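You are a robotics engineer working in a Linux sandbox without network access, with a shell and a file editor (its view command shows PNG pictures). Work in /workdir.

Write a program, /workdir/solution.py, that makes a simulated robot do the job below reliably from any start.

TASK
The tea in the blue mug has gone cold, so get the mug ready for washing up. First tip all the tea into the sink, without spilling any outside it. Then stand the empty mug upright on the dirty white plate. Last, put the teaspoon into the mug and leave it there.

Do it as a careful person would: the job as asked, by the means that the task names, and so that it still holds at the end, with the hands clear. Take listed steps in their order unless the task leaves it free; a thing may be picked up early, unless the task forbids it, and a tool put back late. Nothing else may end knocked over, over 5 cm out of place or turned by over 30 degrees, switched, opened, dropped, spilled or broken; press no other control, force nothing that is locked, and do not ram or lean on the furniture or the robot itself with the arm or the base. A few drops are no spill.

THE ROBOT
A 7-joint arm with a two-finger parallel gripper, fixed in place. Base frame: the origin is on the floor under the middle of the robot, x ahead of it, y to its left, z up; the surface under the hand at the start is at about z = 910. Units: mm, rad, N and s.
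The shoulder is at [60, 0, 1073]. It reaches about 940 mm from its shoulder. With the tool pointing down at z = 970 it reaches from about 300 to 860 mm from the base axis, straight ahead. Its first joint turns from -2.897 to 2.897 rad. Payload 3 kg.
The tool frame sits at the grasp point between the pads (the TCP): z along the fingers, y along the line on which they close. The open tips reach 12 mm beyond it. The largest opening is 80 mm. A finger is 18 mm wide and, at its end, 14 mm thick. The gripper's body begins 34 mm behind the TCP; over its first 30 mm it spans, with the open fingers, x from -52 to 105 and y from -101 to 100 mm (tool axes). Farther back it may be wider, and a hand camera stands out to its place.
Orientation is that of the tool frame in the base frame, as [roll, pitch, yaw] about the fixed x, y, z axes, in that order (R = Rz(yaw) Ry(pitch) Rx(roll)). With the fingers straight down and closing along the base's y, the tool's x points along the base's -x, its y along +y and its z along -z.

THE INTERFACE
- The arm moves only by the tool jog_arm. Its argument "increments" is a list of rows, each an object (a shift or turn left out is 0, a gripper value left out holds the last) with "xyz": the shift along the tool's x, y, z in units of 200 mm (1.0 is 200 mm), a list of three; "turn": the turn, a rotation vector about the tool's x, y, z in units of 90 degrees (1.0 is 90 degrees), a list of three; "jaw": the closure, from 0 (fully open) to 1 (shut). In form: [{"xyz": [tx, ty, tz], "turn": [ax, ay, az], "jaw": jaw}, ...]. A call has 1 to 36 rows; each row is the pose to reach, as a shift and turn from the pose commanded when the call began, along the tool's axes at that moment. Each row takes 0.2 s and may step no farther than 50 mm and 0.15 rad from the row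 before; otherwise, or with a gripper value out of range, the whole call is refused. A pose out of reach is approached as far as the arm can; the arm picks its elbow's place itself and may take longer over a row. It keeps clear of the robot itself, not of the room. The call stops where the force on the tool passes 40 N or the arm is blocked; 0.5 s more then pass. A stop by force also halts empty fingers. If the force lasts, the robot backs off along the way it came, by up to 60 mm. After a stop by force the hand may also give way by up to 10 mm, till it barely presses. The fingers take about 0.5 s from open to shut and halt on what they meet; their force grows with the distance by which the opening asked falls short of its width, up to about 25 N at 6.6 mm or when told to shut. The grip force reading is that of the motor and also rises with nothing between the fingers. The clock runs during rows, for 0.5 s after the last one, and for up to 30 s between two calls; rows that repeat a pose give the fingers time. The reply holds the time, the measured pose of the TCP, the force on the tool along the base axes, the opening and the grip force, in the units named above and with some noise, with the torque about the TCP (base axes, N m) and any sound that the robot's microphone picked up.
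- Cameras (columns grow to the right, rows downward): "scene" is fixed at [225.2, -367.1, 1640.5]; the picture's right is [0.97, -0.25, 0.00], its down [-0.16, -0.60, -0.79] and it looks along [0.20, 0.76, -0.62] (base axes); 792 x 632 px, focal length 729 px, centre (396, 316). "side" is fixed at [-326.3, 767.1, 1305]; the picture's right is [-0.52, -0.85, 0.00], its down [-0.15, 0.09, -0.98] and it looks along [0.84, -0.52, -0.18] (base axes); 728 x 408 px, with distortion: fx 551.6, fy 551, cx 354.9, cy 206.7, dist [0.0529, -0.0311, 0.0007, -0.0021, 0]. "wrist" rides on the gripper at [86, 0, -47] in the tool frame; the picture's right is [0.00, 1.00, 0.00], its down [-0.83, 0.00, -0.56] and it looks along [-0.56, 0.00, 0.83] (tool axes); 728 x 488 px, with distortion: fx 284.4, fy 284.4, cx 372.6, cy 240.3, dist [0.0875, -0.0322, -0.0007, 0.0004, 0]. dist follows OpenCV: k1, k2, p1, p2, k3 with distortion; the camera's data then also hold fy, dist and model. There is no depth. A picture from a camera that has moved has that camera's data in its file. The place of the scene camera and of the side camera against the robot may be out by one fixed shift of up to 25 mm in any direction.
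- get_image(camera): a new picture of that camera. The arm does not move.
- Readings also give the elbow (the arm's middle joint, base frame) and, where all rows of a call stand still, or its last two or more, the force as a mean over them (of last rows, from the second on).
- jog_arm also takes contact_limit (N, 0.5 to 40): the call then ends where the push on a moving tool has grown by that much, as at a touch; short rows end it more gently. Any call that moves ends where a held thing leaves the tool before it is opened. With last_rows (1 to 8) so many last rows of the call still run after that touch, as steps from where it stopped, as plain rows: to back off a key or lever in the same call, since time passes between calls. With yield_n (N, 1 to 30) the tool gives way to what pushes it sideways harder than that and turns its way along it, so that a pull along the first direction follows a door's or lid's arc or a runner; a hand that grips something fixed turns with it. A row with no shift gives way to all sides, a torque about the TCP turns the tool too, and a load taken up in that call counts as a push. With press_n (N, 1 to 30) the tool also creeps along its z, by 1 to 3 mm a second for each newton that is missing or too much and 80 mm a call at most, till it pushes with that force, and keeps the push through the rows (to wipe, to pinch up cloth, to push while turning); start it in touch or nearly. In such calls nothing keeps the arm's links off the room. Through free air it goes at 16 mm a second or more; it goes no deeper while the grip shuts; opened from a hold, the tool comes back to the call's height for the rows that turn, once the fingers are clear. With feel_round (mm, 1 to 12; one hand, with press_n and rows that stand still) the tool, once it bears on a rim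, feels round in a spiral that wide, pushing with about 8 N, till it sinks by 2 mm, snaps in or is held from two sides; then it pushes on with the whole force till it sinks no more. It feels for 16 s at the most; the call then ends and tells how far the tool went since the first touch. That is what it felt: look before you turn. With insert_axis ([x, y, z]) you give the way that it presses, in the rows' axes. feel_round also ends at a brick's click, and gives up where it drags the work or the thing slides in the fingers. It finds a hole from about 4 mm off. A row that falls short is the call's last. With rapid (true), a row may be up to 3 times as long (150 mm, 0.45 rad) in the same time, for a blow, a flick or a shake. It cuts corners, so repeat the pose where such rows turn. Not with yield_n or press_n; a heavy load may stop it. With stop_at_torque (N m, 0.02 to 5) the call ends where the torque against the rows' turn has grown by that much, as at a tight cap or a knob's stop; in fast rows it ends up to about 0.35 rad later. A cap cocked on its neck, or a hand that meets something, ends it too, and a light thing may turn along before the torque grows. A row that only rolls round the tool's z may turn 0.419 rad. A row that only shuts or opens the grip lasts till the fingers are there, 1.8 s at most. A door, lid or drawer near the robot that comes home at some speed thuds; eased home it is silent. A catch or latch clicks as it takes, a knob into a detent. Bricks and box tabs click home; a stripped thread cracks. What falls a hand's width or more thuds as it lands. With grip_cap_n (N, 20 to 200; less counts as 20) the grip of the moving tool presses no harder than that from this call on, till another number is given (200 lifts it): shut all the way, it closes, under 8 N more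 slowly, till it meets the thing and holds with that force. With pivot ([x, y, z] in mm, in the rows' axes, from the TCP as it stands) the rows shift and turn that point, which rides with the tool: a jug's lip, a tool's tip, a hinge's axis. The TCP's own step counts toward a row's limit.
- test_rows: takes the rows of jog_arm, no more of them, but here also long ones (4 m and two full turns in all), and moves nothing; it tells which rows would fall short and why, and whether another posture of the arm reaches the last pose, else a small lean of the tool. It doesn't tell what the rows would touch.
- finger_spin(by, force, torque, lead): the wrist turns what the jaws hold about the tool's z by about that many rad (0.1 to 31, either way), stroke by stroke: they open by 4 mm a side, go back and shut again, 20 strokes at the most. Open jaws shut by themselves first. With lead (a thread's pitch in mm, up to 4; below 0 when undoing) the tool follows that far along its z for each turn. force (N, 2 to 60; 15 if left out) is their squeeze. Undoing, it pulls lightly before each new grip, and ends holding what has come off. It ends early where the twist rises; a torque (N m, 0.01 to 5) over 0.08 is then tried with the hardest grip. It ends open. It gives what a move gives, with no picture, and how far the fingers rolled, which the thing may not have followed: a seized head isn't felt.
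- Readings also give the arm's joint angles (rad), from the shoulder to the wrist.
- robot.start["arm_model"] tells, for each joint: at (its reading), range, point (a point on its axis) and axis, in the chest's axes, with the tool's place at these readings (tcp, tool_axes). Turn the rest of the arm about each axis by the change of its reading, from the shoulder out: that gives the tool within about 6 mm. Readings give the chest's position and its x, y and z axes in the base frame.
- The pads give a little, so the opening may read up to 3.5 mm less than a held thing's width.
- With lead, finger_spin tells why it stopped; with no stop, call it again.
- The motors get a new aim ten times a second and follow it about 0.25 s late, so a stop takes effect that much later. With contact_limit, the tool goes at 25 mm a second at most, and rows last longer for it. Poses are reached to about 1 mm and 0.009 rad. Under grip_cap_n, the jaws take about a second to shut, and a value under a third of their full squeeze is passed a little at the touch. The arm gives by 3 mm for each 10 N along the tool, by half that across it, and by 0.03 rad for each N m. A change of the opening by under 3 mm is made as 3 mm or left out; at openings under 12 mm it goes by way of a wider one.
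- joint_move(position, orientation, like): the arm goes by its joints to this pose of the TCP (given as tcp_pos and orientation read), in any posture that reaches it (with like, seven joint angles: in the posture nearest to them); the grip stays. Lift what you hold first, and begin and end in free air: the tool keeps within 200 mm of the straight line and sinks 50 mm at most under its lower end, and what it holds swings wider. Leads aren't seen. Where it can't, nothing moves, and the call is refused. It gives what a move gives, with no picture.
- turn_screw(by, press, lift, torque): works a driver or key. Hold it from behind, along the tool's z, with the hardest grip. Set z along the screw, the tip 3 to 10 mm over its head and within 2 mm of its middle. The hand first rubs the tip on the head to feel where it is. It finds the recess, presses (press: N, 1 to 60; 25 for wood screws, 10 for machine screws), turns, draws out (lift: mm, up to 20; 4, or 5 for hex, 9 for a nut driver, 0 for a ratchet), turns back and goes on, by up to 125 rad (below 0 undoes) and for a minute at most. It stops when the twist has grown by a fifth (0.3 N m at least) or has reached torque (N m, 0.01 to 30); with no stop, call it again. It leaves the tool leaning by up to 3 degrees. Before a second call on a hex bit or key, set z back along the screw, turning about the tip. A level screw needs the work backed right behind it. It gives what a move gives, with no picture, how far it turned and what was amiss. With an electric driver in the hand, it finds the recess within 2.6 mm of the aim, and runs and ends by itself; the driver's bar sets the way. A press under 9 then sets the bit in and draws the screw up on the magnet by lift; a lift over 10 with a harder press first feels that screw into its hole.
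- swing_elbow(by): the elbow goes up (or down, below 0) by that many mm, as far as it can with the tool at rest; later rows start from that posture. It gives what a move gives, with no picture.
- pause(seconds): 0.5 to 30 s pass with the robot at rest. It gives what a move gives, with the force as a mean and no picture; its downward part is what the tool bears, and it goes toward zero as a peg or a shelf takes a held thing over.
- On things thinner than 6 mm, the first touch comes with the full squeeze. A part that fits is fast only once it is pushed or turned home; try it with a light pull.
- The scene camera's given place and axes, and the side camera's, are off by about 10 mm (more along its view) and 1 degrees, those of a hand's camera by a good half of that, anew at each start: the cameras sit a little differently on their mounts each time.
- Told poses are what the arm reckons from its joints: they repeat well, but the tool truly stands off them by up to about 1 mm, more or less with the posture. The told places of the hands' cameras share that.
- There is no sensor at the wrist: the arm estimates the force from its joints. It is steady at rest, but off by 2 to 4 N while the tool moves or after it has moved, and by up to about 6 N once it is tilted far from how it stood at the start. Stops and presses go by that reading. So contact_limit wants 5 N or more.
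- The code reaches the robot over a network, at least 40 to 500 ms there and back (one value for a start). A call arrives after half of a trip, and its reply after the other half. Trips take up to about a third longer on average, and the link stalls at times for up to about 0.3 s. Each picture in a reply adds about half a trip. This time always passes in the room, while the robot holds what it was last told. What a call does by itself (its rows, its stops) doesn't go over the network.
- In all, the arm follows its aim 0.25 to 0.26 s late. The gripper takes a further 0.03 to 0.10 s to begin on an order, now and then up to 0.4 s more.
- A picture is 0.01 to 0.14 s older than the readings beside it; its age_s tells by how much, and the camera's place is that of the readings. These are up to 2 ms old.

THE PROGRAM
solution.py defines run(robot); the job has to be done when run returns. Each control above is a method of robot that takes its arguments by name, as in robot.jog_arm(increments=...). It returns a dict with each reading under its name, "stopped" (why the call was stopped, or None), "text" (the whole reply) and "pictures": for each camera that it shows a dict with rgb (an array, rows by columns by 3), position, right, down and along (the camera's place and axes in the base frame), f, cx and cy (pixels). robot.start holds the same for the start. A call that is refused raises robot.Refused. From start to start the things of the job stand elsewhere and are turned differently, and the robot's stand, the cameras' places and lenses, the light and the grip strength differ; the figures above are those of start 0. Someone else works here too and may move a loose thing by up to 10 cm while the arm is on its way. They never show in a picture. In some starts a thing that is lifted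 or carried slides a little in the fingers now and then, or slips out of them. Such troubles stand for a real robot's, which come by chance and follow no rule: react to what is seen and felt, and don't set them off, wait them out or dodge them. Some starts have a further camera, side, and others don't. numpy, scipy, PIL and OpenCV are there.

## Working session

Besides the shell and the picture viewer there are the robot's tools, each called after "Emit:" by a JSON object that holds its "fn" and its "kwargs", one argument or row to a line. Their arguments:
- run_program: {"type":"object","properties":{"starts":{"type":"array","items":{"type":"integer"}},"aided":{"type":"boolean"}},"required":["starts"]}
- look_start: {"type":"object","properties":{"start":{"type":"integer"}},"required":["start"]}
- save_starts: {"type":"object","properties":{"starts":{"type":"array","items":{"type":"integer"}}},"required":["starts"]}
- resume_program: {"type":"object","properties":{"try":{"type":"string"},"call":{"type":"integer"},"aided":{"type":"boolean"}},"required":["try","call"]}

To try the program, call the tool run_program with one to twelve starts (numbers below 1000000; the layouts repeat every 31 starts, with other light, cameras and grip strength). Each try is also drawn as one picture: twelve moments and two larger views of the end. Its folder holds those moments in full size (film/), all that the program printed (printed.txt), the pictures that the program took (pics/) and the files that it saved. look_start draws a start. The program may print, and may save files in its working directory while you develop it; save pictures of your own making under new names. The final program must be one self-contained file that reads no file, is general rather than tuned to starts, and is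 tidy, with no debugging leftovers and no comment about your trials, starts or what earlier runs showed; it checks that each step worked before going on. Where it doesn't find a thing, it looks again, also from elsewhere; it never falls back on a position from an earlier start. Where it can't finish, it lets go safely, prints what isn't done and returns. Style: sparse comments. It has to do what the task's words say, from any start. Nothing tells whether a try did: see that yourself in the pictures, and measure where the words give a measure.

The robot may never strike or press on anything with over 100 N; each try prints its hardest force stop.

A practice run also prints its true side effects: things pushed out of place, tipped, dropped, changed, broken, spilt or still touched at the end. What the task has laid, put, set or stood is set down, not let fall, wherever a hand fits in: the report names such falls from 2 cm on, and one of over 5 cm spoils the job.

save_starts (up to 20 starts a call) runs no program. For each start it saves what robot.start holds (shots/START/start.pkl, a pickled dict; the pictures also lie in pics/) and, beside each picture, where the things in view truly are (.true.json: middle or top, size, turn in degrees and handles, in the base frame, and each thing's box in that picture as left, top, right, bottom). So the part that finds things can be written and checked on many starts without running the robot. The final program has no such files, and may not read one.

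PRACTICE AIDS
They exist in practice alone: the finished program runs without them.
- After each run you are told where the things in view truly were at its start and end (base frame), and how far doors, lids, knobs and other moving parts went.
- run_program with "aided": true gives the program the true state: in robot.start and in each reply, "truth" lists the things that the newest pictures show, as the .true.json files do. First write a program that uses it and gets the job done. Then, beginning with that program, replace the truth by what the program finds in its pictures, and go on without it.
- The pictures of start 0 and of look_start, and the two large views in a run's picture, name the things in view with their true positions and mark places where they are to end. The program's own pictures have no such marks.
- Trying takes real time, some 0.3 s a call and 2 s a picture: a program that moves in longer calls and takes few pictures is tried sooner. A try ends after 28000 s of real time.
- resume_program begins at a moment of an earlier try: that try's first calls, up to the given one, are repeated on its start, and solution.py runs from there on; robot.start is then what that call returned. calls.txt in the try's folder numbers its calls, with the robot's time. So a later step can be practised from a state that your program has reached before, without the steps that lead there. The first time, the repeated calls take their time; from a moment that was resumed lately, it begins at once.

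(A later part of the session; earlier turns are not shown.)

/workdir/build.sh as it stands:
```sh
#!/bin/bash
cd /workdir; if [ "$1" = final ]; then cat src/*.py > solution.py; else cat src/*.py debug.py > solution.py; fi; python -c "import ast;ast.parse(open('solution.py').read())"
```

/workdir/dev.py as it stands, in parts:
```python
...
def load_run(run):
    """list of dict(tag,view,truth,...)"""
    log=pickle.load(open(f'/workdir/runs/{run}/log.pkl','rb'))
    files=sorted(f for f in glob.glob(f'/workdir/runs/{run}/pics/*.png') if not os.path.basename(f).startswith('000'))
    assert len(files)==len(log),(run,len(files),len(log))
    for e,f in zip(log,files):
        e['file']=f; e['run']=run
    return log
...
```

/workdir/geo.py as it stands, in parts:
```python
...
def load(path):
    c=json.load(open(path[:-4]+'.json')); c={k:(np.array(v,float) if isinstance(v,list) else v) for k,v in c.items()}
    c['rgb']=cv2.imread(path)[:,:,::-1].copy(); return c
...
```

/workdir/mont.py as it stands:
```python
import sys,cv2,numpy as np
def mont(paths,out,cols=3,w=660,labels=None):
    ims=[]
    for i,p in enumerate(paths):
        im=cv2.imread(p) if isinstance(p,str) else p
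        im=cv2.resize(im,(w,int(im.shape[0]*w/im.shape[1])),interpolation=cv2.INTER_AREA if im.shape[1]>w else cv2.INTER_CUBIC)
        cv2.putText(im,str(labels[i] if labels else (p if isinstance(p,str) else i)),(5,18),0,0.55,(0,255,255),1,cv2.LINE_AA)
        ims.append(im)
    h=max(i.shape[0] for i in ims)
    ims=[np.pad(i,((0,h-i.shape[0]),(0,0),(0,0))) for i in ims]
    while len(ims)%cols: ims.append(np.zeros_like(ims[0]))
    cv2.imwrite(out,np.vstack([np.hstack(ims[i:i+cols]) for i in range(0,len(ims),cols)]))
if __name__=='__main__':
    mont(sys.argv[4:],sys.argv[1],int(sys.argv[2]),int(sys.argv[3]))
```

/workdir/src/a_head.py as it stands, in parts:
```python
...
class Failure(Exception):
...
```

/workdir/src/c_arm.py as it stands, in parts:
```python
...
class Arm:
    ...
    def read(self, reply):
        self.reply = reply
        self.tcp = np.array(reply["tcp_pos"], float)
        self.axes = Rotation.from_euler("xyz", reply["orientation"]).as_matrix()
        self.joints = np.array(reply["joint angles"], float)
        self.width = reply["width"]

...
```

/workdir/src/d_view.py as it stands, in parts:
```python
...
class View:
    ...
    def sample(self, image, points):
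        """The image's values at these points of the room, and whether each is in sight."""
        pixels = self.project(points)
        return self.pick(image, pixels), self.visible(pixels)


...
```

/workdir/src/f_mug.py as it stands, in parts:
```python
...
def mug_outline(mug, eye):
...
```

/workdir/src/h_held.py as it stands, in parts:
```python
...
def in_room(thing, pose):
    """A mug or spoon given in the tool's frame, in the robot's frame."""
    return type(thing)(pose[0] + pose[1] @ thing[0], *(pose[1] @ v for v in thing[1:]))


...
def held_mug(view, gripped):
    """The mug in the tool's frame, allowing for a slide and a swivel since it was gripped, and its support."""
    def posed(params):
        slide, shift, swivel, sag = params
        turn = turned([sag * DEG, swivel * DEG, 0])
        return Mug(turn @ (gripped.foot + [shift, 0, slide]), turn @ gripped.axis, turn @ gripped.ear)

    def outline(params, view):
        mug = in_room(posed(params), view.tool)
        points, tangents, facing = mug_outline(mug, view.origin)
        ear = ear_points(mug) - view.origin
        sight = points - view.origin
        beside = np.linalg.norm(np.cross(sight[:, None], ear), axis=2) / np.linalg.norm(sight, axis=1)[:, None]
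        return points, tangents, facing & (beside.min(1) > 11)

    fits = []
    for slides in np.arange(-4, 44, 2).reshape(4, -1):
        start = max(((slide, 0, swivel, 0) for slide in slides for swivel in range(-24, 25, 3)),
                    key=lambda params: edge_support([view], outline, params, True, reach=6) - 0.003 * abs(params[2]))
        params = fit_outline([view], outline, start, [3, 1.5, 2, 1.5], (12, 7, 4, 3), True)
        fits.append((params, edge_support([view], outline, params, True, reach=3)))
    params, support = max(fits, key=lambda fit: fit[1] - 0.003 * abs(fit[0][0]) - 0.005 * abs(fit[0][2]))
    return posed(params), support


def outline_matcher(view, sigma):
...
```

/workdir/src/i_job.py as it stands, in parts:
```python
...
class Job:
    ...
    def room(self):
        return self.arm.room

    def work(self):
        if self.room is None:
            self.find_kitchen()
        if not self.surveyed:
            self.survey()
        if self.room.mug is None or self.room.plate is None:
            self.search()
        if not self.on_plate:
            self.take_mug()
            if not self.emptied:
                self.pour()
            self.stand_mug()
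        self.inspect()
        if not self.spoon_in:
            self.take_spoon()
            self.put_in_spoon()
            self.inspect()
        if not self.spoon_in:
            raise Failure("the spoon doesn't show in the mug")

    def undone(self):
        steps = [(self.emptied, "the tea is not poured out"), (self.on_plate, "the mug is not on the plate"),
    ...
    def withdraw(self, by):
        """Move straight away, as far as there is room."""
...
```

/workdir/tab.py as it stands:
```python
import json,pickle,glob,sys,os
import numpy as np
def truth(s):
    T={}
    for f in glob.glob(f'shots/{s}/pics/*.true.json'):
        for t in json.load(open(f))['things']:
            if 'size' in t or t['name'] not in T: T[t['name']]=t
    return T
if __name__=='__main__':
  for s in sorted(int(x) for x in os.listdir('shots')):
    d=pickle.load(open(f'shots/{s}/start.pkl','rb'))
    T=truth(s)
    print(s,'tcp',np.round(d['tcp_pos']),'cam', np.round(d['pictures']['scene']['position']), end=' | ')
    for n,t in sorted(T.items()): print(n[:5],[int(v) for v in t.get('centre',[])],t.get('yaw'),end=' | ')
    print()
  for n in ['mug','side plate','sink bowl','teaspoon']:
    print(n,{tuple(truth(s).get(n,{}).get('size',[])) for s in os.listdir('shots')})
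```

View /workdir/v/h3.png

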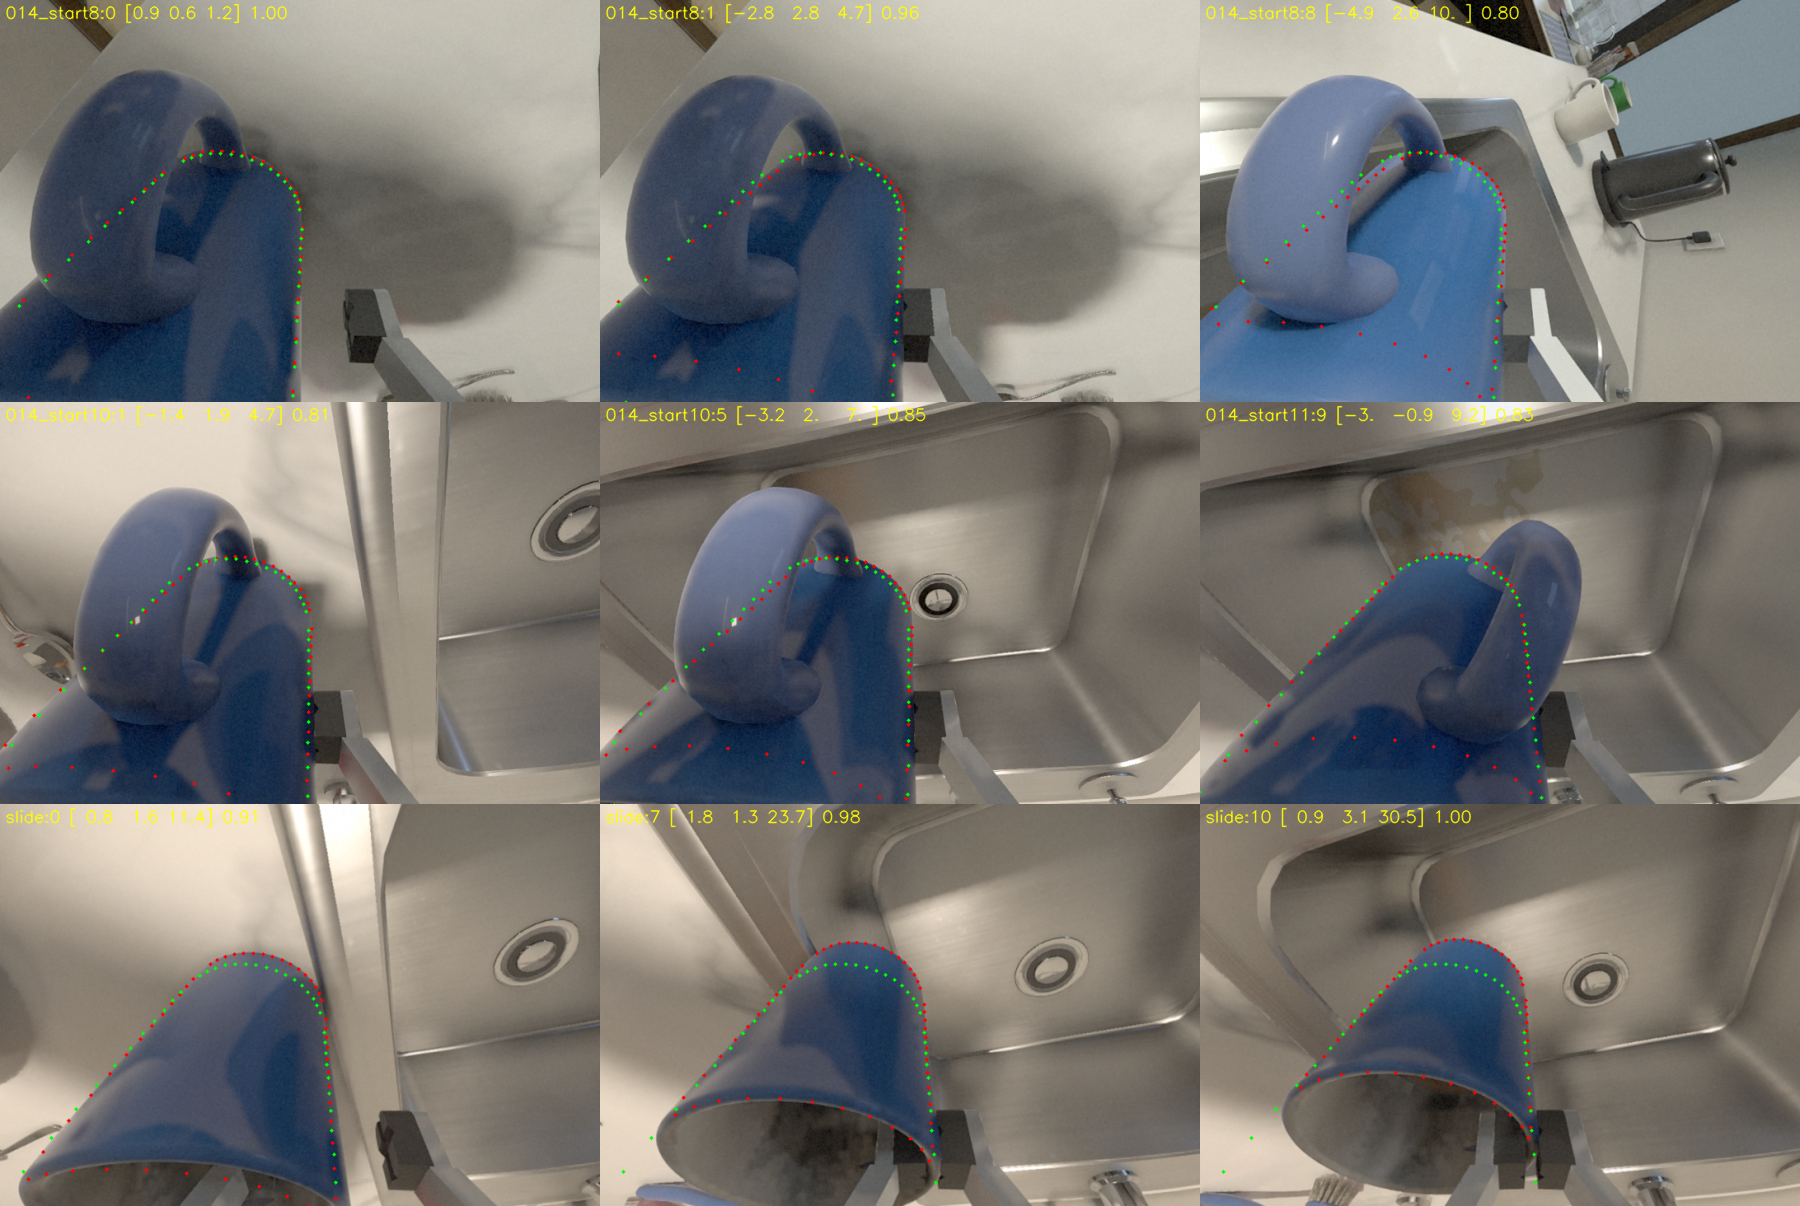

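```bash
cd /workdir && python - <<'E'
p='src/h_held.py'; s=open(p).read()
s=s.replace('''    fits = []
    for slides in np.arange(-4, 44, 2)''','''    def blue_over_rim(params):
        mug = in_room(posed(params), view.tool)
        points = mug_outline(mug, view.origin)[0][13:23] + 2.5 * mug.axis
        blue, seen = view.sample(view.blue, points)
        return seen.any() and np.median(blue[seen]) > 0.07

    fits = []
    for slides in np.arange(-4, 44, 2)''')
s=s.replace('''    return posed(params), support

''','''    while params[0] > 0 and blue_over_rim(params):
        params[0] -= 1
    return posed(params), support

''')
open(p,'w').write(s)
E
time python t_held.py
```

```text
009_start2 1 -0 0.88|0 -0 0.99|2 -1 0.99|1 -0 1.00|0 -1 1.00|1 -0 0.94|2 -1 1.00|1 -1 1.00 0.8
009_start4 0 -1 0.93|0 -1 0.97|1 -1 0.95|0 -7 0.24 0.8
slide 11 -1 0.91|2 -0 0.94|1 -1 0.96|2 -1 0.94|3 -1 0.93|5 -0 0.93|5 -1 0.93|24 -1 0.98|24 -1 0.98|30 -1 1.00|30 -1 1.00|30 -1 1.00|30 -1 1.00|30 -1 1.00 0.8
009_start5 -4 1 0.94|-1 -0 0.97|-0 -0 0.97|-2 0 0.98|-2 -0 0.99|-3 1 1.00|-1 -0 0.97|-1 0 0.96 0.8
009_start6 -1 -0 1.00|1 -0 1.00|1 -0 0.99|0 0 0.96|-1 -0 1.00|-1 0 0.93|0 -0 0.95|0 0 0.97 0.8
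014_start10 2 -1 0.93|1 1 0.81|0 2 0.80|4 -1 0.84|2 1 0.82|-0 2 0.85|0 1 0.79|-0 2 0.86|4 -2 0.87|1 1 0.86 0.8
014_start11 -2 1 0.94|1 1 0.88|1 1 0.90|2 1 0.85|2 1 0.80|3 1 0.82|3 1 0.82|2 1 0.84|1 3 0.83|2 3 0.83|3 1 0.81 0.7
014_start12 -0 0 0.95|2 1 0.91|2 0 0.92|1 1 0.96|3 1 0.84|1 0 0.93|-0 1 0.94|-0 0 0.97|0 0 1.00|-0 1 0.96|0 0 0.97|1 1 0.95 0.8
014_start14 -4 1 0.97|-1 -2 0.86|3 -0 0.85|1 -2 0.87|2 -1 0.88|-0 -1 0.86|1 0 0.89|-0 3 0.89|-1 -1 1.00|1 0 0.90|-1 1 0.97 0.8
014_start15 2 -1 0.94|0 -0 0.92|0 -1 0.92|-0 -0 0.96|1 -1 0.94|0 -0 0.97|1 -1 0.94|-1 -0 1.00|-2 0 0.81|0 -1 0.94|0 -1 0.88 0.8
014_start7 -2 1 0.94|-0 0 0.98|1 -1 0.99|1 -1 0.99|1 -1 0.97|1 -0 0.98|1 -1 0.96|2 1 0.92|0 0 0.98|2 -1 0.96|2 -1 0.90 0.7
014_start8 1 -0 1.00|1 2 0.96|3 0 0.93|0 2 0.92|1 2 0.95|1 2 0.94|1 2 0.92|3 1 0.89|0 3 0.80|-0 4 0.94|2 0 0.95|2 1 0.95 0.7
014_start9 -1 -0 0.88|1 -1 0.90|2 1 0.82|0 1 0.84|1 -1 0.91|1 -1 0.91|2 -1 0.91|0 -1 0.99|-1 -1 0.93|1 -1 0.91|2 -1 0.95 0.7
016_start16 0 -0 0.93|0 -0 0.95|0 -1 0.93|1 -1 0.95|1 -0 0.91|0 -0 0.94|1 -1 0.92|1 -0 0.92|3 -1 0.86|3 0 0.74|2 1 0.78|1 -1 0.91|1 -0 0.89|2 -1 0.89|1 -0 0.94 1.2
real	1m59.084s
user	1m58.007s
sys	0m1.228s
```

```bash
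cd /workdir && python - <<'E'
p='src/i_job.py'; s=open(p).read()
s=s.replace('''            raise Failure("the spoon doesn't show in the mug")
''','''            raise Failure("the spoon doesn't show in the mug")
        self.withdraw(self.room.axes @ [0, -60, 80])
''')
open(p,'w').write(s)
E
./build.sh
```

```text
(no output)
```

Emit:
{"fn": "run_program", "kwargs": {
  "starts": [4,6,9,12],
  "aided": true
}}

```text
start 4: the program ran to its end; ended at 336 s after 151 calls; force stops 0; side effects: none; picture: runs/017_start4/film.png
truly, at the start (base frame, mm): mug middle [408.0, 377.0, 957.0], turned 45.0 degrees; sink bowl middle [257.0, 637.0, 752.0], turned -45.0 degrees; side plate middle [477.0, 146.0, 920.0], turned 85.0 degrees; teaspoon middle [651.0, 228.0, 917.0], turned -35.0 degrees; steel milk jug middle [720.0, -15.0, 965.0], turned -145.0 degrees; lid middle [832.0, 68.0, 1111.0], turned -40.0 degrees
truly, at the end (base frame, mm): mug middle [470.0, 163.0, 964.0], turned 110.0 degrees; sink bowl middle [257.0, 637.0, 752.0], turned -45.0 degrees; side plate middle [477.0, 146.0, 920.0], turned 85.0 degrees; teaspoon middle [549.0, 213.0, 915.0], turned -46.0 degrees; dish brush middle [672.0, 389.0, 930.0], turned 135.0 degrees; lid middle [832.0, 322.0, 1017.0], turned -45.0 degrees; washing-up liquid middle [740.0, 471.0, 1022.0], turned -35.0 degrees; soap pump middle [594.0, 559.0, 1037.0], slid to -0.0 (shut 0.0, open 13.0); tea tin middle [832.0, 322.0, 966.0], turned -45.0 degrees; steel milk jug middle [720.0, -15.0, 965.0], turned -145.0 degrees; lid middle [832.0, 68.0, 1111.0], turned -40.0 degrees; long life milk carton middle [832.0, 68.0, 1011.0], turned -40.0 degrees
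truly, parts that move: tap spout turns from 0 (shut) to 60 (open) degrees: 0 at the start, 0 to 0 on the way, 0 at the end; soap pump slides from 0 (shut) to 13 (open) mm: -0 at the start, -0 to -0 on the way, -0 at the end; tap lever turns from 0 (shut) to 40 (open) degrees: 0 at the start, 0 to 0 on the way, 0 at the end
Setback: stopped in row 6: the held thing left the tool; the commanded pose is now the measured one
Setback: no clear way to the spoon
Setback: no clear way to the spoon
Setback: no clear way to the spoon
Setback: no clear way to the spoon
Setback: no clear way to the spoon
Setback: no clear way to the spoon
Setback: no clear way to the spoon
Setback: no clear way to the spoon
Setback: no clear way to the spoon
Setback: no clear way to the spoon
Setback: no clear way to the spoon
Setback: no clear way to the spoon
Setback: no clear way to the spoon
Setback: no clear way to the spoon
Setback: no clear way to the spoon
Not done: the spoon is not in the mug

start 6: the program ran to its end; ended at 177 s after 81 calls; force stops 0; side effects: teaspoon is still touched; picture: runs/017_start6/film.png
truly, at the start (base frame, mm): mug middle [162.0, -417.0, 957.0], turned -128.0 degrees; sink bowl middle [708.0, -257.0, 752.0], turned -135.0 degrees; side plate middle [226.0, -618.0, 920.0], turned -119.0 degrees; teaspoon middle [430.0, -519.0, 917.0], turned 129.0 degrees; tap spout middle [818.0, -367.0, 1182.0], turned to 0.0 degrees (shut 0.0, open 60.0)
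truly, at the end (base frame, mm): mug middle [234.0, -635.0, 964.0], turned -77.0 degrees; sink bowl middle [708.0, -257.0, 752.0], turned -135.0 degrees; side plate middle [226.0, -618.0, 920.0], turned -119.0 degrees; teaspoon middle [225.0, -598.0, 1095.0], turned 105.0 degrees; lid middle [139.0, -832.0, 1111.0], turned -130.0 degrees; long life milk carton middle [139.0, -832.0, 1011.0], turned -130.0 degrees; steel milk jug middle [0.0, -665.0, 965.0], turned 125.0 degrees; lid middle [393.0, -832.0, 1017.0], turned -135.0 degrees; dish brush middle [460.0, -672.0, 930.0], turned 45.0 degrees; tea tin middle [393.0, -832.0, 966.0], turned -135.0 degrees; washing-up liquid middle [542.0, -740.0, 1022.0], turned -125.0 degrees; soap pump middle [630.0, -594.0, 1037.0], slid to -0.0 (shut 0.0, open 13.0)
truly, parts that move: tap spout turns from 0 (shut) to 60 (open) degrees: 0 at the start, 0 to 0 on the way, 0 at the end; soap pump slides from 0 (shut) to 13 (open) mm: -0 at the start, -0 to -0 on the way, -0 at the end; tap lever turns from 0 (shut) to 40 (open) degrees: 0 at the start, 0 to 0 on the way, 0 at the end
Setback: the mug is not where it was left
Setback: no clear way to a bare spot
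Setback: no clear way to a bare spot
Setback: no clear way to a bare spot
Setback: no clear way to a bare spot
Setback: no clear way to a bare spot
Setback: no clear way to a bare spot
Setback: no clear way to a bare spot
Setback: no clear way to a bare spot
Setback: no clear way to a bare spot
Setback: no clear way to a bare spot
Setback: no clear way to a bare spot
Setback: no clear way to a bare spot
Setback: no clear way to a bare spot
Setback: no clear way to a bare spot
Setback: no clear way to a bare spot
The hand could not be freed: no clear way to a bare spot
Not done: the spoon is not in the mug

start 9: the program ran to its end; ended at 504 s after 200 calls; force stops 0; side effects: none; picture: runs/017_start9/film.png
truly, at the start (base frame, mm): mug middle [221.0, 300.0, 957.0], turned 10.0 degrees; sink bowl middle [187.0, 708.0, 752.0], turned -45.0 degrees; side plate middle [401.0, 180.0, 920.0], turned 149.0 degrees; teaspoon middle [575.0, 310.0, 917.0], turned -5.0 degrees
truly, at the end (base frame, mm): mug middle [388.0, 193.0, 964.0], turned 130.0 degrees; sink bowl middle [187.0, 708.0, 752.0], turned -45.0 degrees; side plate middle [401.0, 180.0, 920.0], turned 149.0 degrees; teaspoon middle [420.0, 179.0, 987.0], turned -171.0 degrees; steel milk jug middle [567.0, -27.0, 965.0], turned -145.0 degrees; lid middle [761.0, 138.0, 1111.0], turned -40.0 degrees; long life milk carton middle [761.0, 138.0, 1011.0], turned -40.0 degrees
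truly, parts that move: tap spout turns from 0 (shut) to 60 (open) degrees: 0 at the start, 0 to 0 on the way, 0 at the end; soap pump slides from 0 (shut) to 13 (open) mm: -0 at the start, -0 to -0 on the way, -0 at the end; tap lever turns from 0 (shut) to 40 (open) degrees: 0 at the start, 0 to 0 on the way, 0 at the end
Setback: the spoon doesn't show in the mug
Setback: no clear way to the spoon
Setback: no clear way to the spoon
Setback: no clear way to the spoon
Setback: no clear way to the spoon
Setback: no clear way to the spoon
Setback: no clear way to the spoon
Setback: no clear way to the spoon
Setback: no clear way to the spoon
Setback: no clear way to the spoon
Setback: no clear way to the spoon
Setback: no clear way to the spoon
Setback: no clear way to the spoon
Setback: no clear way to the spoon
Setback: no clear way to a view from above
Setback: no clear way to a view from above
Not done: the spoon is not in the mug

start 12: the program ran to its end; ended at 419 s after 165 calls; force stops 0; side effects: none; picture: runs/017_start12/film.png
truly, at the start (base frame, mm): mug middle [293.0, 297.0, 957.0], turned 132.0 degrees; sink bowl middle [186.0, 708.0, 752.0], turned -45.0 degrees; side plate middle [566.0, 247.0, 920.0], turned -148.0 degrees; teaspoon middle [472.0, 596.0, 917.0], turned -140.0 degrees; lid middle [761.0, 139.0, 1111.0], turned -40.0 degrees; steel milk jug middle [592.0, -2.0, 965.0], turned -145.0 degrees; long life milk carton middle [761.0, 139.0, 1011.0], turned -40.0 degrees
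truly, at the end (base frame, mm): mug middle [558.0, 262.0, 964.0], turned 111.0 degrees; sink bowl middle [186.0, 708.0, 752.0], turned -45.0 degrees; side plate middle [566.0, 247.0, 920.0], turned -148.0 degrees; teaspoon middle [472.0, 596.0, 917.0], turned -140.0 degrees; soap pump middle [524.0, 630.0, 1037.0], slid to -0.0 (shut 0.0, open 13.0); dish brush middle [601.0, 460.0, 930.0], turned 135.0 degrees; washing-up liquid middle [669.0, 542.0, 1022.0], turned -35.0 degrees; tap lever middle [394.0, 831.0, 982.0], turned to 0.0 degrees (shut 0.0, open 40.0); tap spout middle [296.0, 818.0, 1182.0], turned to 0.0 degrees (shut 0.0, open 60.0); lid middle [761.0, 393.0, 1017.0], turned -45.0 degrees; tea tin middle [761.0, 393.0, 966.0], turned -45.0 degrees
truly, parts that move: tap spout turns from 0 (shut) to 60 (open) degrees: 0 at the start, 0 to 0 on the way, 0 at the end; soap pump slides from 0 (shut) to 13 (open) mm: -0 at the start, -0 to -0 on the way, -0 at the end; tap lever turns from 0 (shut) to 40 (open) degrees: 0 at the start, 0 to 0 on the way, 0 at the end
Setback: no clear way to the spoon
Setback: no clear way to the spoon
Setback: no clear way to the spoon
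Setback: no clear way to the spoon
Setback: no clear way to the spoon
Setback: no clear way to the spoon
Setback: no clear way to the spoon
Setback: no clear way to the spoon
Setback: no clear way to the spoon
Setback: no clear way to the spoon
Setback: no clear way to the spoon
Setback: no clear way to the spoon
Setback: no clear way to the spoon
Setback: no clear way to the spoon
Setback: no clear way to the spoon
Setback: no clear way to the spoon
Not done: the spoon is not in the mug
```

```bash
cd /workdir && for s in 4 6; do echo == $s; awk '/take_spoon t|put_in/{f=1} f' runs/017_start$s/trace.txt | head -48; done; grep -n FAIL runs/017_start4/trace.txt | head -5
```

```text
== 4
26 take_spoon t 131.4
26 find_spoon t 131.4
26    choose a view from above n=60 cost 0.0 legs 1 clear 26  0s
27     find_spoons [652.5 228.5 910. ] -33 0.80; [532.3 198.5 910. ] 162 0.37;
27    choose the spoon n=428 cost 0.7 legs 1 clear 27 SpoonGrip(along=42, pitch=25, skew=0, opening=32) 0s
28     find_spoons [650.3 228.5 910. ] -33 0.75; [584.1 136.4 910. ] 60 0.22;
29     find_spoons [650.3 228.5 910. ] -33 0.65; [598.2 147.7 910. ] 57 0.16;
29    touch_down 18.0 z 924.8 3s
30     held_spoon [3.  1.8 2.9] 0.31 w6.8
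30 put_in_spoon t 155.0
30    choose the mug's opening n=22 cost 0.0 legs 2 clear 17  0s
30  FAIL in put_in_spoon stopped in row 6: the held thing left the tool; the commanded pose is now the measured one tcp [510.7 -90.4 139.2] w 0.0
30 free_hand t 157.9
30 inspect t 157.9
30    choose a view from above n=72 cost 0.0 legs 1 clear 43  0s
31     standing_mug [476.3 146.3 916. ] 0.92
31     find_plate [477.9 146.6 910. ] 0.94
31     leaning_spoon 0.03
31 take_spoon t 159.6
31 find_spoon t 159.6
31    choose a view from above n=63 cost 0.1 legs 1 clear 34  0s
32     find_spoons [551. 215. 910.] -45 0.77; [575.2 125.9 910. ] 75 0.43;
32  FAIL in choose no clear way to the spoon tcp [501.3 -75.2 160.6] w 20.0
32  FAIL in take_spoon no clear way to the spoon tcp [501.3 -75.2 160.6] w 20.0
32 free_hand t 166.5
32 inspect t 166.5
32    choose a view from above n=72 cost 0.0 legs 1 clear 35  0s
33     standing_mug [476.3 146.5 916. ] 0.94
33     find_plate [477.7 146.8 910. ] 0.94
33     leaning_spoon 0.05
33 take_spoon t 169.7
33 find_spoon t 169.7
33    choose a view from above n=60 cost 0.0 legs 1 clear 35  0s
34     find_spoons [551.7 215.  910. ] -42 0.73; [575.9 131.6 910. ] 75 0.38;
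34  FAIL in choose no clear way to the spoon tcp [468.  -82.2 161.4] w 20.0
34  FAIL in take_spoon no clear way to the spoon tcp [468.  -82.2 161.4] w 20.0
34 free_hand t 175.9
34 inspect t 175.9
34    choose a view from above n=72 cost 0.0 legs 1 clear 38  0s
35     standing_mug [476.3 146.6 916. ] 0.94
35     find_plate [477.7 146.9 910. ] 0.93
35     leaning_spoon 0.02
35 take_spoon t 178.8
35 find_spoon t 178.8
35    choose a view from above n=60 cost 0.0 legs 1 clear 35  0s
36     find_spoons [551.  213.6 910. ] -42 0.77; [576.6 128.8 910. ] 75 0.34;
36  FAIL in choose no clear way to the spoon tcp [468.4 -81.4 160.2] w 20.0
36  FAIL in take_spoon no clear way to the spoon tcp [468.4 -81.4 160.2] w 20.0
== 6
28 take_spoon t 142.5
28 find_spoon t 142.5
28    choose a view from above n=60 cost 0.0 legs 2 clear 17  0s
29     find_spoons [ 430.1 -520.1  910. ] 129 0.69; [ 379.1 -449.5  910. ] -57 0.34;
29    choose the spoon n=360 cost 1.5 legs 1 clear 26 SpoonGrip(along=42, pitch=10, skew=0, opening=32) 0s
30     find_spoons [ 431.9 -519.1  910. ] 129 0.67; [ 482.9 -572.7  910. ] -42 0.22;
31     find_spoons [ 430.5 -517.7  910. ] 129 0.47; [ 477.3 -567.1  910. ] -42 0.31;
31    touch_down 17.800000000000068 z 923.3 4s
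32     held_spoon [ 0.3  0.  -2.2] 0.27 w6.7
32 put_in_spoon t 169.7
32    choose the mug's opening n=18 cost 0.1 legs 2 clear 17  0s
33     held_spoon [ 0.3  0.  -2.2] 0.30 w6.5
33     standing_mug [ 338.1 -635.5  910. ] 0.61
33     standing_mug [ 230.6 -617.5  916. ] 0.39
33  FAIL in put_in_spoon the mug is not where it was left tcp [ 583.1 -102.2  213.9] w 6.5
33 free_hand t 176.6
33 lay_spoon t 176.6
33  FAIL in choose no clear way to a bare spot tcp [ 583.1 -102.2  213.9] w 6.5
33  FAIL in lay_spoon no clear way to a bare spot tcp [ 583.1 -102.2  213.9] w 6.5
33  FAIL in free_hand no clear way to a bare spot tcp [ 583.1 -102.2  213.9] w 6.5
33 free_hand t 176.6
33 lay_spoon t 176.6
33  FAIL in choose no clear way to a bare spot tcp [ 583.1 -102.2  213.9] w 6.5
33  FAIL in lay_spoon no clear way to a bare spot tcp [ 583.1 -102.2  213.9] w 6.5
33  FAIL in free_hand no clear way to a bare spot tcp [ 583.1 -102.2  213.9] w 6.5
33 free_hand t 176.6
33 lay_spoon t 176.6
33  FAIL in choose no clear way to a bare spot tcp [ 583.1 -102.2  213.9] w 6.5
33  FAIL in lay_spoon no clear way to a bare spot tcp [ 583.1 -102.2  213.9] w 6.5
33  FAIL in free_hand no clear way to a bare spot tcp [ 583.1 -102.2  213.9] w 6.5
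33 free_hand t 176.6
33 lay_spoon t 176.6
33  FAIL in choose no clear way to a bare spot tcp [ 583.1 -102.2  213.9] w 6.5
33  FAIL in lay_spoon no clear way to a bare spot tcp [ 583.1 -102.2  213.9] w 6.5
33  FAIL in free_hand no clear way to a bare spot tcp [ 583.1 -102.2  213.9] w 6.5
33 free_hand t 176.6
33 lay_spoon t 176.6
33  FAIL in choose no clear way to a bare spot tcp [ 583.1 -102.2  213.9] w 6.5
33  FAIL in lay_spoon no clear way to a bare spot tcp [ 583.1 -102.2  213.9] w 6.5
33  FAIL in free_hand no clear way to a bare spot tcp [ 583.1 -102.2  213.9] w 6.5
33 free_hand t 176.6
33 lay_spoon t 176.6
33  FAIL in choose no clear way to a bare spot tcp [ 583.1 -102.2  213.9] w 6.5
33  FAIL in lay_spoon no clear way to a bare spot tcp [ 583.1 -102.2  213.9] w 6.5
33  FAIL in free_hand no clear way to a bare spot tcp [ 583.1 -102.2  213.9] w 6.5
33 free_hand t 176.6
33 lay_spoon t 176.6
33  FAIL in choose no clear way to a bare spot tcp [ 583.1 -102.2  213.9] w 6.5
59:30  FAIL in put_in_spoon stopped in row 6: the held thing left the tool; the commanded pose is now the measured one tcp [510.7 -90.4 139.2] w 0.0
70:32  FAIL in choose no clear way to the spoon tcp [501.3 -75.2 160.6] w 20.0
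71:32  FAIL in take_spoon no clear way to the spoon tcp [501.3 -75.2 160.6] w 20.0
82:34  FAIL in choose no clear way to the spoon tcp [468.  -82.2 161.4] w 20.0
83:34  FAIL in take_spoon no clear way to the spoon tcp [468.  -82.2 161.4] w 20.0
```

```bash
cd /workdir && for s in 9 12; do echo == $s; awk '/take_spoon t|put_in/{f=1} f' runs/017_start$s/trace.txt | head -44; done
```

```text
== 9
27 take_spoon t 144.6
27 find_spoon t 144.6
27    choose a view from above n=60 cost 0.0 legs 1 clear 33  0s
28     find_spoons [577.4 311.4 910. ] -3 0.85; [444.3 232.5 910. ] 177 0.40;
28    choose the spoon n=430 cost 0.7 legs 1 clear 27 SpoonGrip(along=42, pitch=25, skew=0, opening=32) 0s
29     find_spoons [575.3 311.4 910. ] -3 0.85; [473.3 232.4 910. ] 30 0.18;
30     find_spoons [564.2 399.1 910. ] -6 0.51; [485.9 168.7 910. ] 81 0.15;
30 find_spoon t 167.0
30    choose a view from above n=59 cost 0.0 legs 1 clear 35  0s
31     find_spoons [562.1 401.9 910. ] -9 0.52; [460.  266.4 910. ] -171 0.23;
31    choose the spoon n=318 cost 1.6 legs 1 clear 27 SpoonGrip(along=34, pitch=25, skew=0, opening=32) 0s
32     find_spoons [562.8 401.9 910. ] -9 0.63; [423.9 266.5 910. ] -12 0.21;
33     find_spoons [564.2 403.3 910. ] -9 0.70; [653.3 384.8 910. ] 165 0.17;
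33    touch_down 17.5 z 925.1 6s
34     held_spoon [3.5 1.9 1.8] 0.48 w6.5
34 put_in_spoon t 190.6
34    choose the mug's opening n=22 cost 0.1 legs 2 clear 17  0s
35     held_spoon [-2.5 14.4  7.1] 0.59 w1.1
35     standing_mug [401.1 181.6 916. ] 0.65
35    choose the mug's opening n=24 cost 0.1 legs 1 clear 17  0s
36     held_spoon [-2.5 14.4  7.1] 0.57 w1.1
36     standing_mug [401.2 181.6 916. ] 0.69
37     held_spoon [-4.3 14.4 10.3] 0.54 w1.1
37 inspect t 219.0
37    choose a view from above n=60 cost 0.0 legs 1 clear 20  0s
38     standing_mug [400.3 180.8 916. ] 0.98
38     find_plate [401.8 180.7 910. ] 0.92
38     leaning_spoon 0.08
38 free_hand t 222.7
38 inspect t 222.7
38    choose a view from above n=60 cost 0.1 legs 1 clear 20  0s
39     standing_mug [400.1 180.9 916. ] 0.98
39     find_plate [401.3 181.1 910. ] 0.88
39     leaning_spoon 0.07
39 take_spoon t 227.6
39 find_spoon t 227.6
39    choose a view from above n=28 cost 0.1 legs 1 clear 18  0s
40     find_spoons [498.6 146.1 910. ] 66 0.16; [510.  199.8 910. ] -114 0.16;
40 overview t 231.9
43     find_spoons [442.2 231.1 910. ] 174 0.35; [586.  684.7 910. ] 177 0.23;
43    choose a view from above n=56 cost 0.1 legs 2 clear 33  0s
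44     find_spoons [442.6 230.7 910. ] 174 0.42; [493.4 202.3 910. ] 117 0.26;
44  FAIL in choose no clear way to the spoon tcp [ 526.7 -120.3  160.5] w 18.9
44  FAIL in take_spoon no clear way to the spoon tcp [ 526.7 -120.3  160.5] w 18.9
== 12
26 take_spoon t 136.6
26 find_spoon t 136.6
26 overview t 136.6
29     find_spoons [475.5 593.  910. ] -144 0.47; [396.4 547.6 910. ] 27 0.27;
29    choose a view from above n=15 cost 0.3 legs 2 clear 13  0s
30     find_spoons [471.6 594.8 910. ] -141 0.85; [409.5 532.4 910. ] 51 0.35;
30  FAIL in choose no clear way to the spoon tcp [323.2 130.  160.3] w 20.1
30  FAIL in take_spoon no clear way to the spoon tcp [323.2 130.  160.3] w 20.1
30 free_hand t 166.3
30 inspect t 166.3
30    choose a view from above n=50 cost 0.0 legs 2 clear 15  1s
31     standing_mug [564.9 334.4 910. ] 0.24
31     standing_mug [564.5 244.7 916. ] 0.98
31     find_plate [566.3 246.6 910. ] 0.97
31     leaning_spoon -0.05
31 take_spoon t 173.5
31 find_spoon t 173.5
31    choose a view from above n=16 cost 0.0 legs 2 clear 15  0s
32     find_spoons [471.9 595.2 910. ] -141 0.89; [409.8 535.6 910. ] 48 0.34;
32  FAIL in choose no clear way to the spoon tcp [318.8 128.5 161.6] w 20.1
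32  FAIL in take_spoon no clear way to the spoon tcp [318.8 128.5 161.6] w 20.1
32 free_hand t 183.4
32 inspect t 183.4
32    choose a view from above n=50 cost 0.0 legs 2 clear 15  0s
33     standing_mug [564.4 334.4 910. ] 0.24
33     standing_mug [564.4 245.  916. ] 0.99
33     find_plate [566.1 246.8 910. ] 0.97
33     leaning_spoon -0.05
33 take_spoon t 190.4
33 find_spoon t 190.4
33    choose a view from above n=17 cost 0.0 legs 2 clear 15  0s
34     find_spoons [472.3 595.5 910. ] -141 0.86; [408.8 534.6 910. ] 48 0.32;
34  FAIL in choose no clear way to the spoon tcp [319.7 129.6 161.5] w 20.1
34  FAIL in take_spoon no clear way to the spoon tcp [319.7 129.6 161.5] w 20.1
34 free_hand t 200.9
34 inspect t 200.9
34    choose a view from above n=50 cost 0.7 legs 2 clear 12  0s
35     standing_mug [570.1 323.7 910. ] 0.24
35     standing_mug [564.2 245.2 916. ] 0.99
35     find_plate [565.8 247.  910. ] 0.98
35     leaning_spoon -0.04
35 take_spoon t 208.8
35 find_spoon t 208.8
35    choose a view from above n=17 cost 0.1 legs 2 clear 13  0s
```

View /workdir/runs/017_start4/film.png

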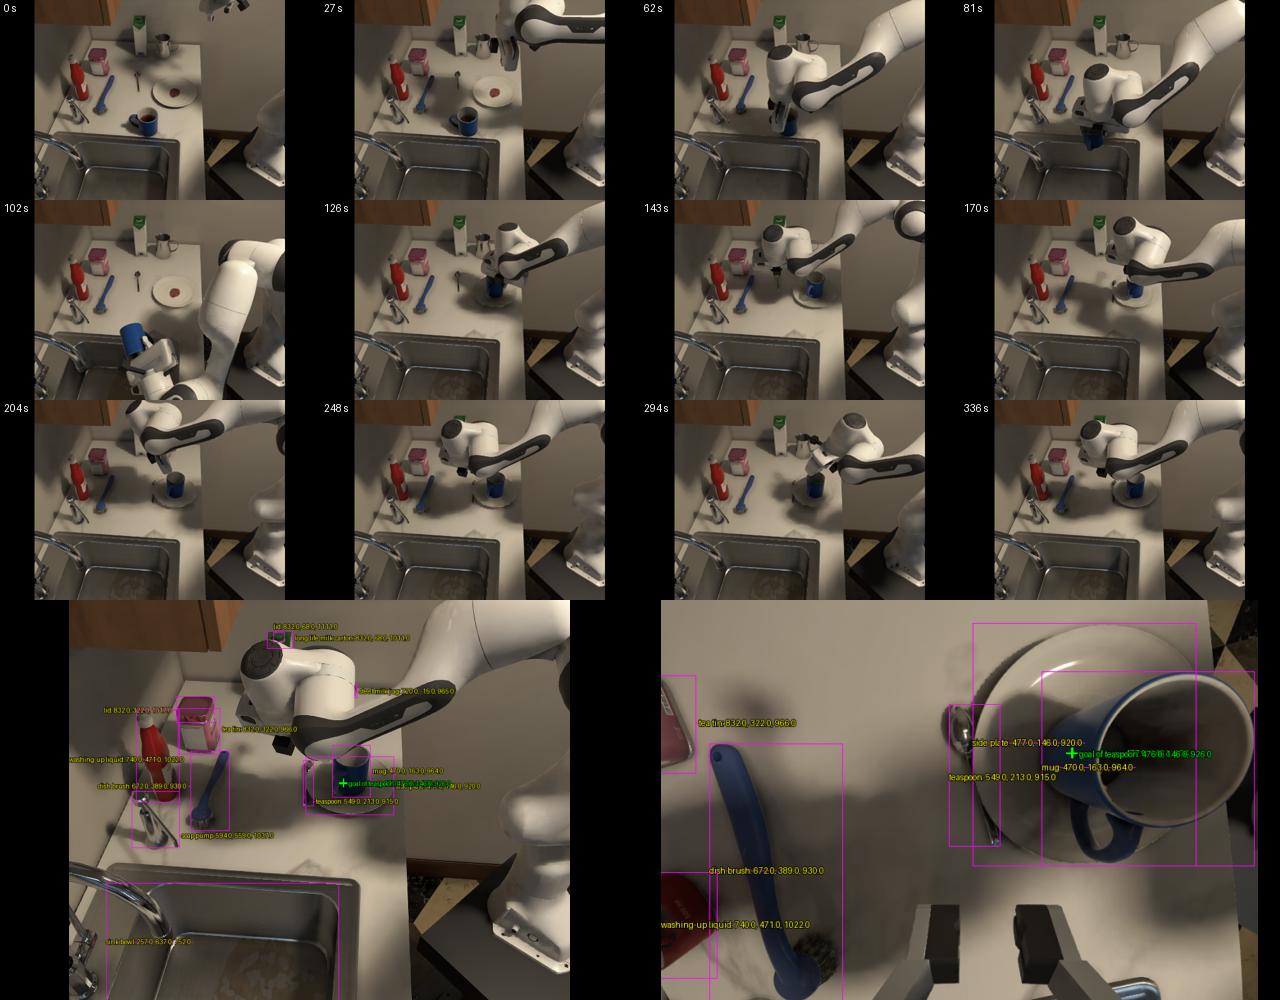

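```bash
cd /workdir && cat > pic.py <<'E'
from dev import *
ims=[];lab=[]
for a in sys.argv[1:]:
    run,i=a.split(':'); run=glob.glob(f'runs/{run.split("_")[0]}_start{run.split("_")[1]}')[0][5:]
    L=load_run(run)
    for k in i.split(','):
        e=L[int(k)-1]; im=cv2.imread(e['file']); im=(255*(im/255)**0.75).astype(np.uint8); ims.append(im); lab.append(f'{run}:{k} {e["tag"]}')
mont(ims,'v/pic.png',3 if len(ims)>4 else 2,640 if len(ims)>4 else 728,lab)
E
python pic.py 017_6:33 017_9:35,37,38 017_12:30 017_4:32
```

```text
(no output)
```

View /workdir/v/pic.png

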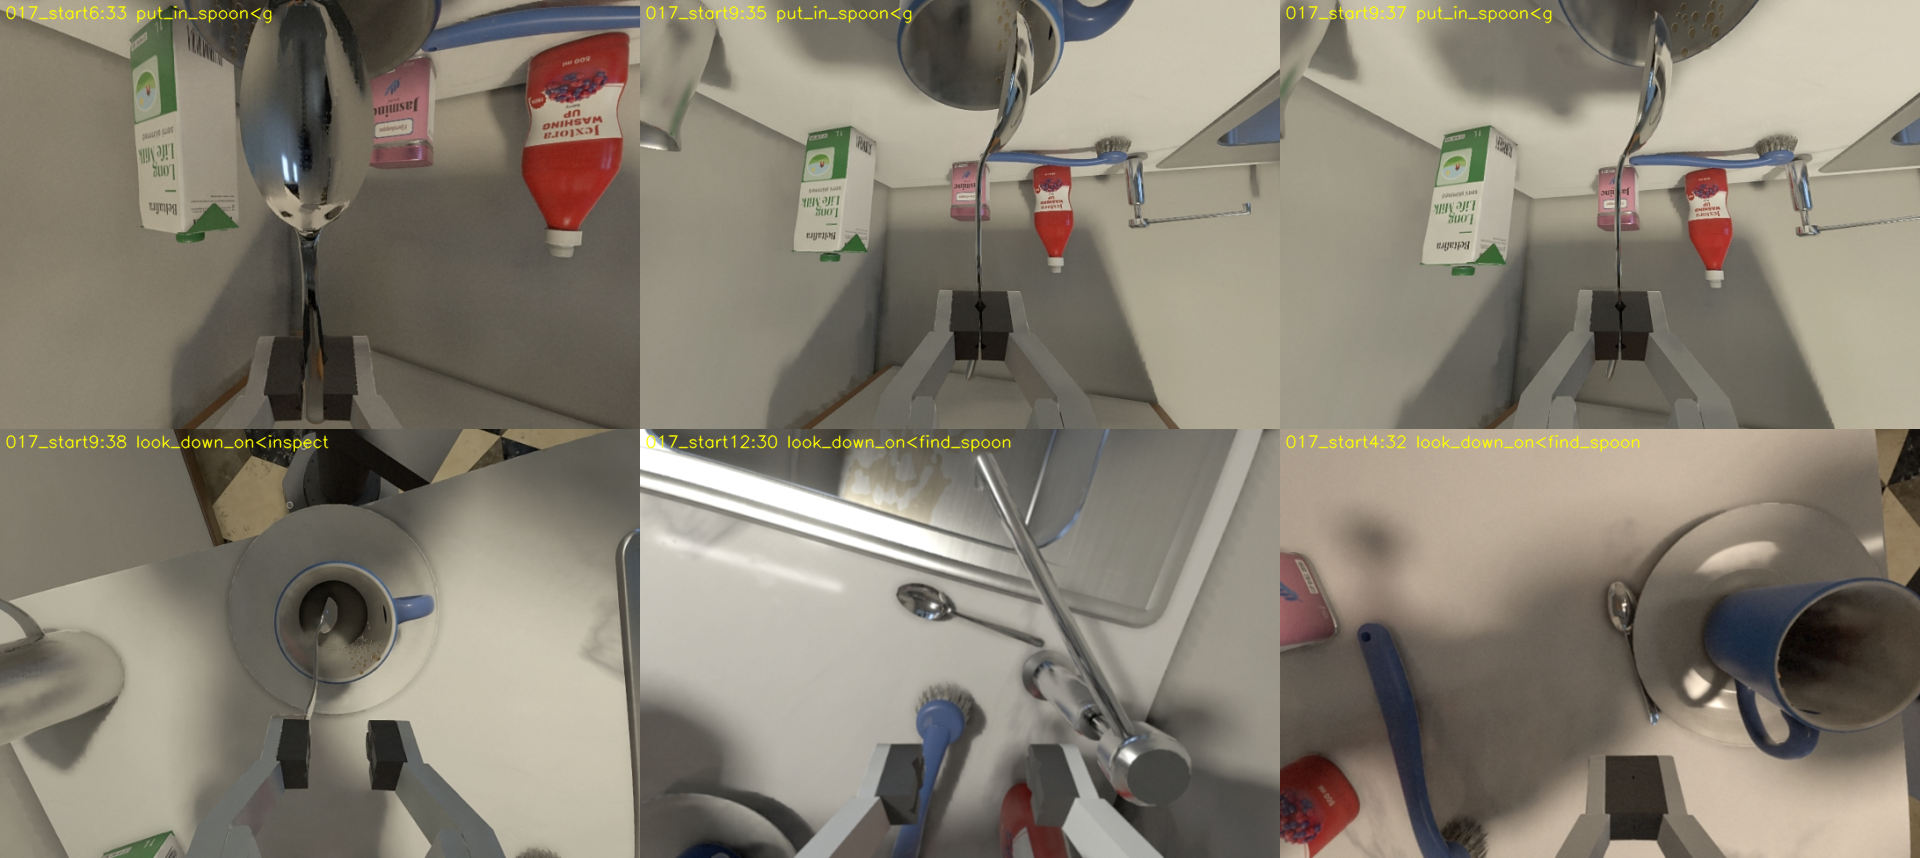

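```bash
cd /workdir && sed -n 60,95p runs/017_start12/calls.txt | cut -c1-150; ls runs/017_start12/pics | sed -n 55,70p; ls shots/12; python - <<'E'
import pickle
d=pickle.load(open('/workdir/shots/12/start.pkl','rb')); print(d.keys())
E
```

```text
60 146.1 s jog_arm
61 148.7 s jog_arm
62 148.8 s get_image
63 152.3 s jog_arm
64 152.4 s get_image
65 154.4 s jog_arm
66 154.5 s get_image
67 160.1 s jog_arm
68 163.3 s jog_arm
69 163.4 s get_image
70 166.3 s jog_arm
71 171.5 s jog_arm
72 173.5 s jog_arm
73 173.6 s get_image
74 177.7 s jog_arm
75 180.9 s jog_arm
76 181.0 s get_image
77 183.4 s jog_arm
78 188.4 s jog_arm
79 190.4 s jog_arm
80 190.5 s get_image
81 194.5 s jog_arm
82 197.9 s jog_arm
83 198.0 s get_image
84 200.9 s jog_arm
85 206.6 s jog_arm
86 208.8 s jog_arm
87 208.9 s get_image
88 213.3 s jog_arm
89 216.5 s jog_arm
90 216.6 s get_image
91 219.4 s jog_arm
92 224.9 s jog_arm
93 226.9 s jog_arm
94 227.0 s get_image
95 231.4 s jog_arm
073_wrist.json
073_wrist.png
075_wrist.json
075_wrist.png
079_wrist.json
079_wrist.png
081_wrist.json
081_wrist.png
084_wrist.json
084_wrist.png
088_wrist.json
088_wrist.png
093_wrist.json
093_wrist.png
096_wrist.json
096_wrist.png
pics
start.pkl
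dict_keys(['stopped', 'text', 'clock', 'tcp_pos', 'orientation', 'force', 'wrist_torque', 'width', 'gripper_force', 'joint angles', 'elbow', 'chest position', 'chest axes', 'pictures', 'arm_model'])
```

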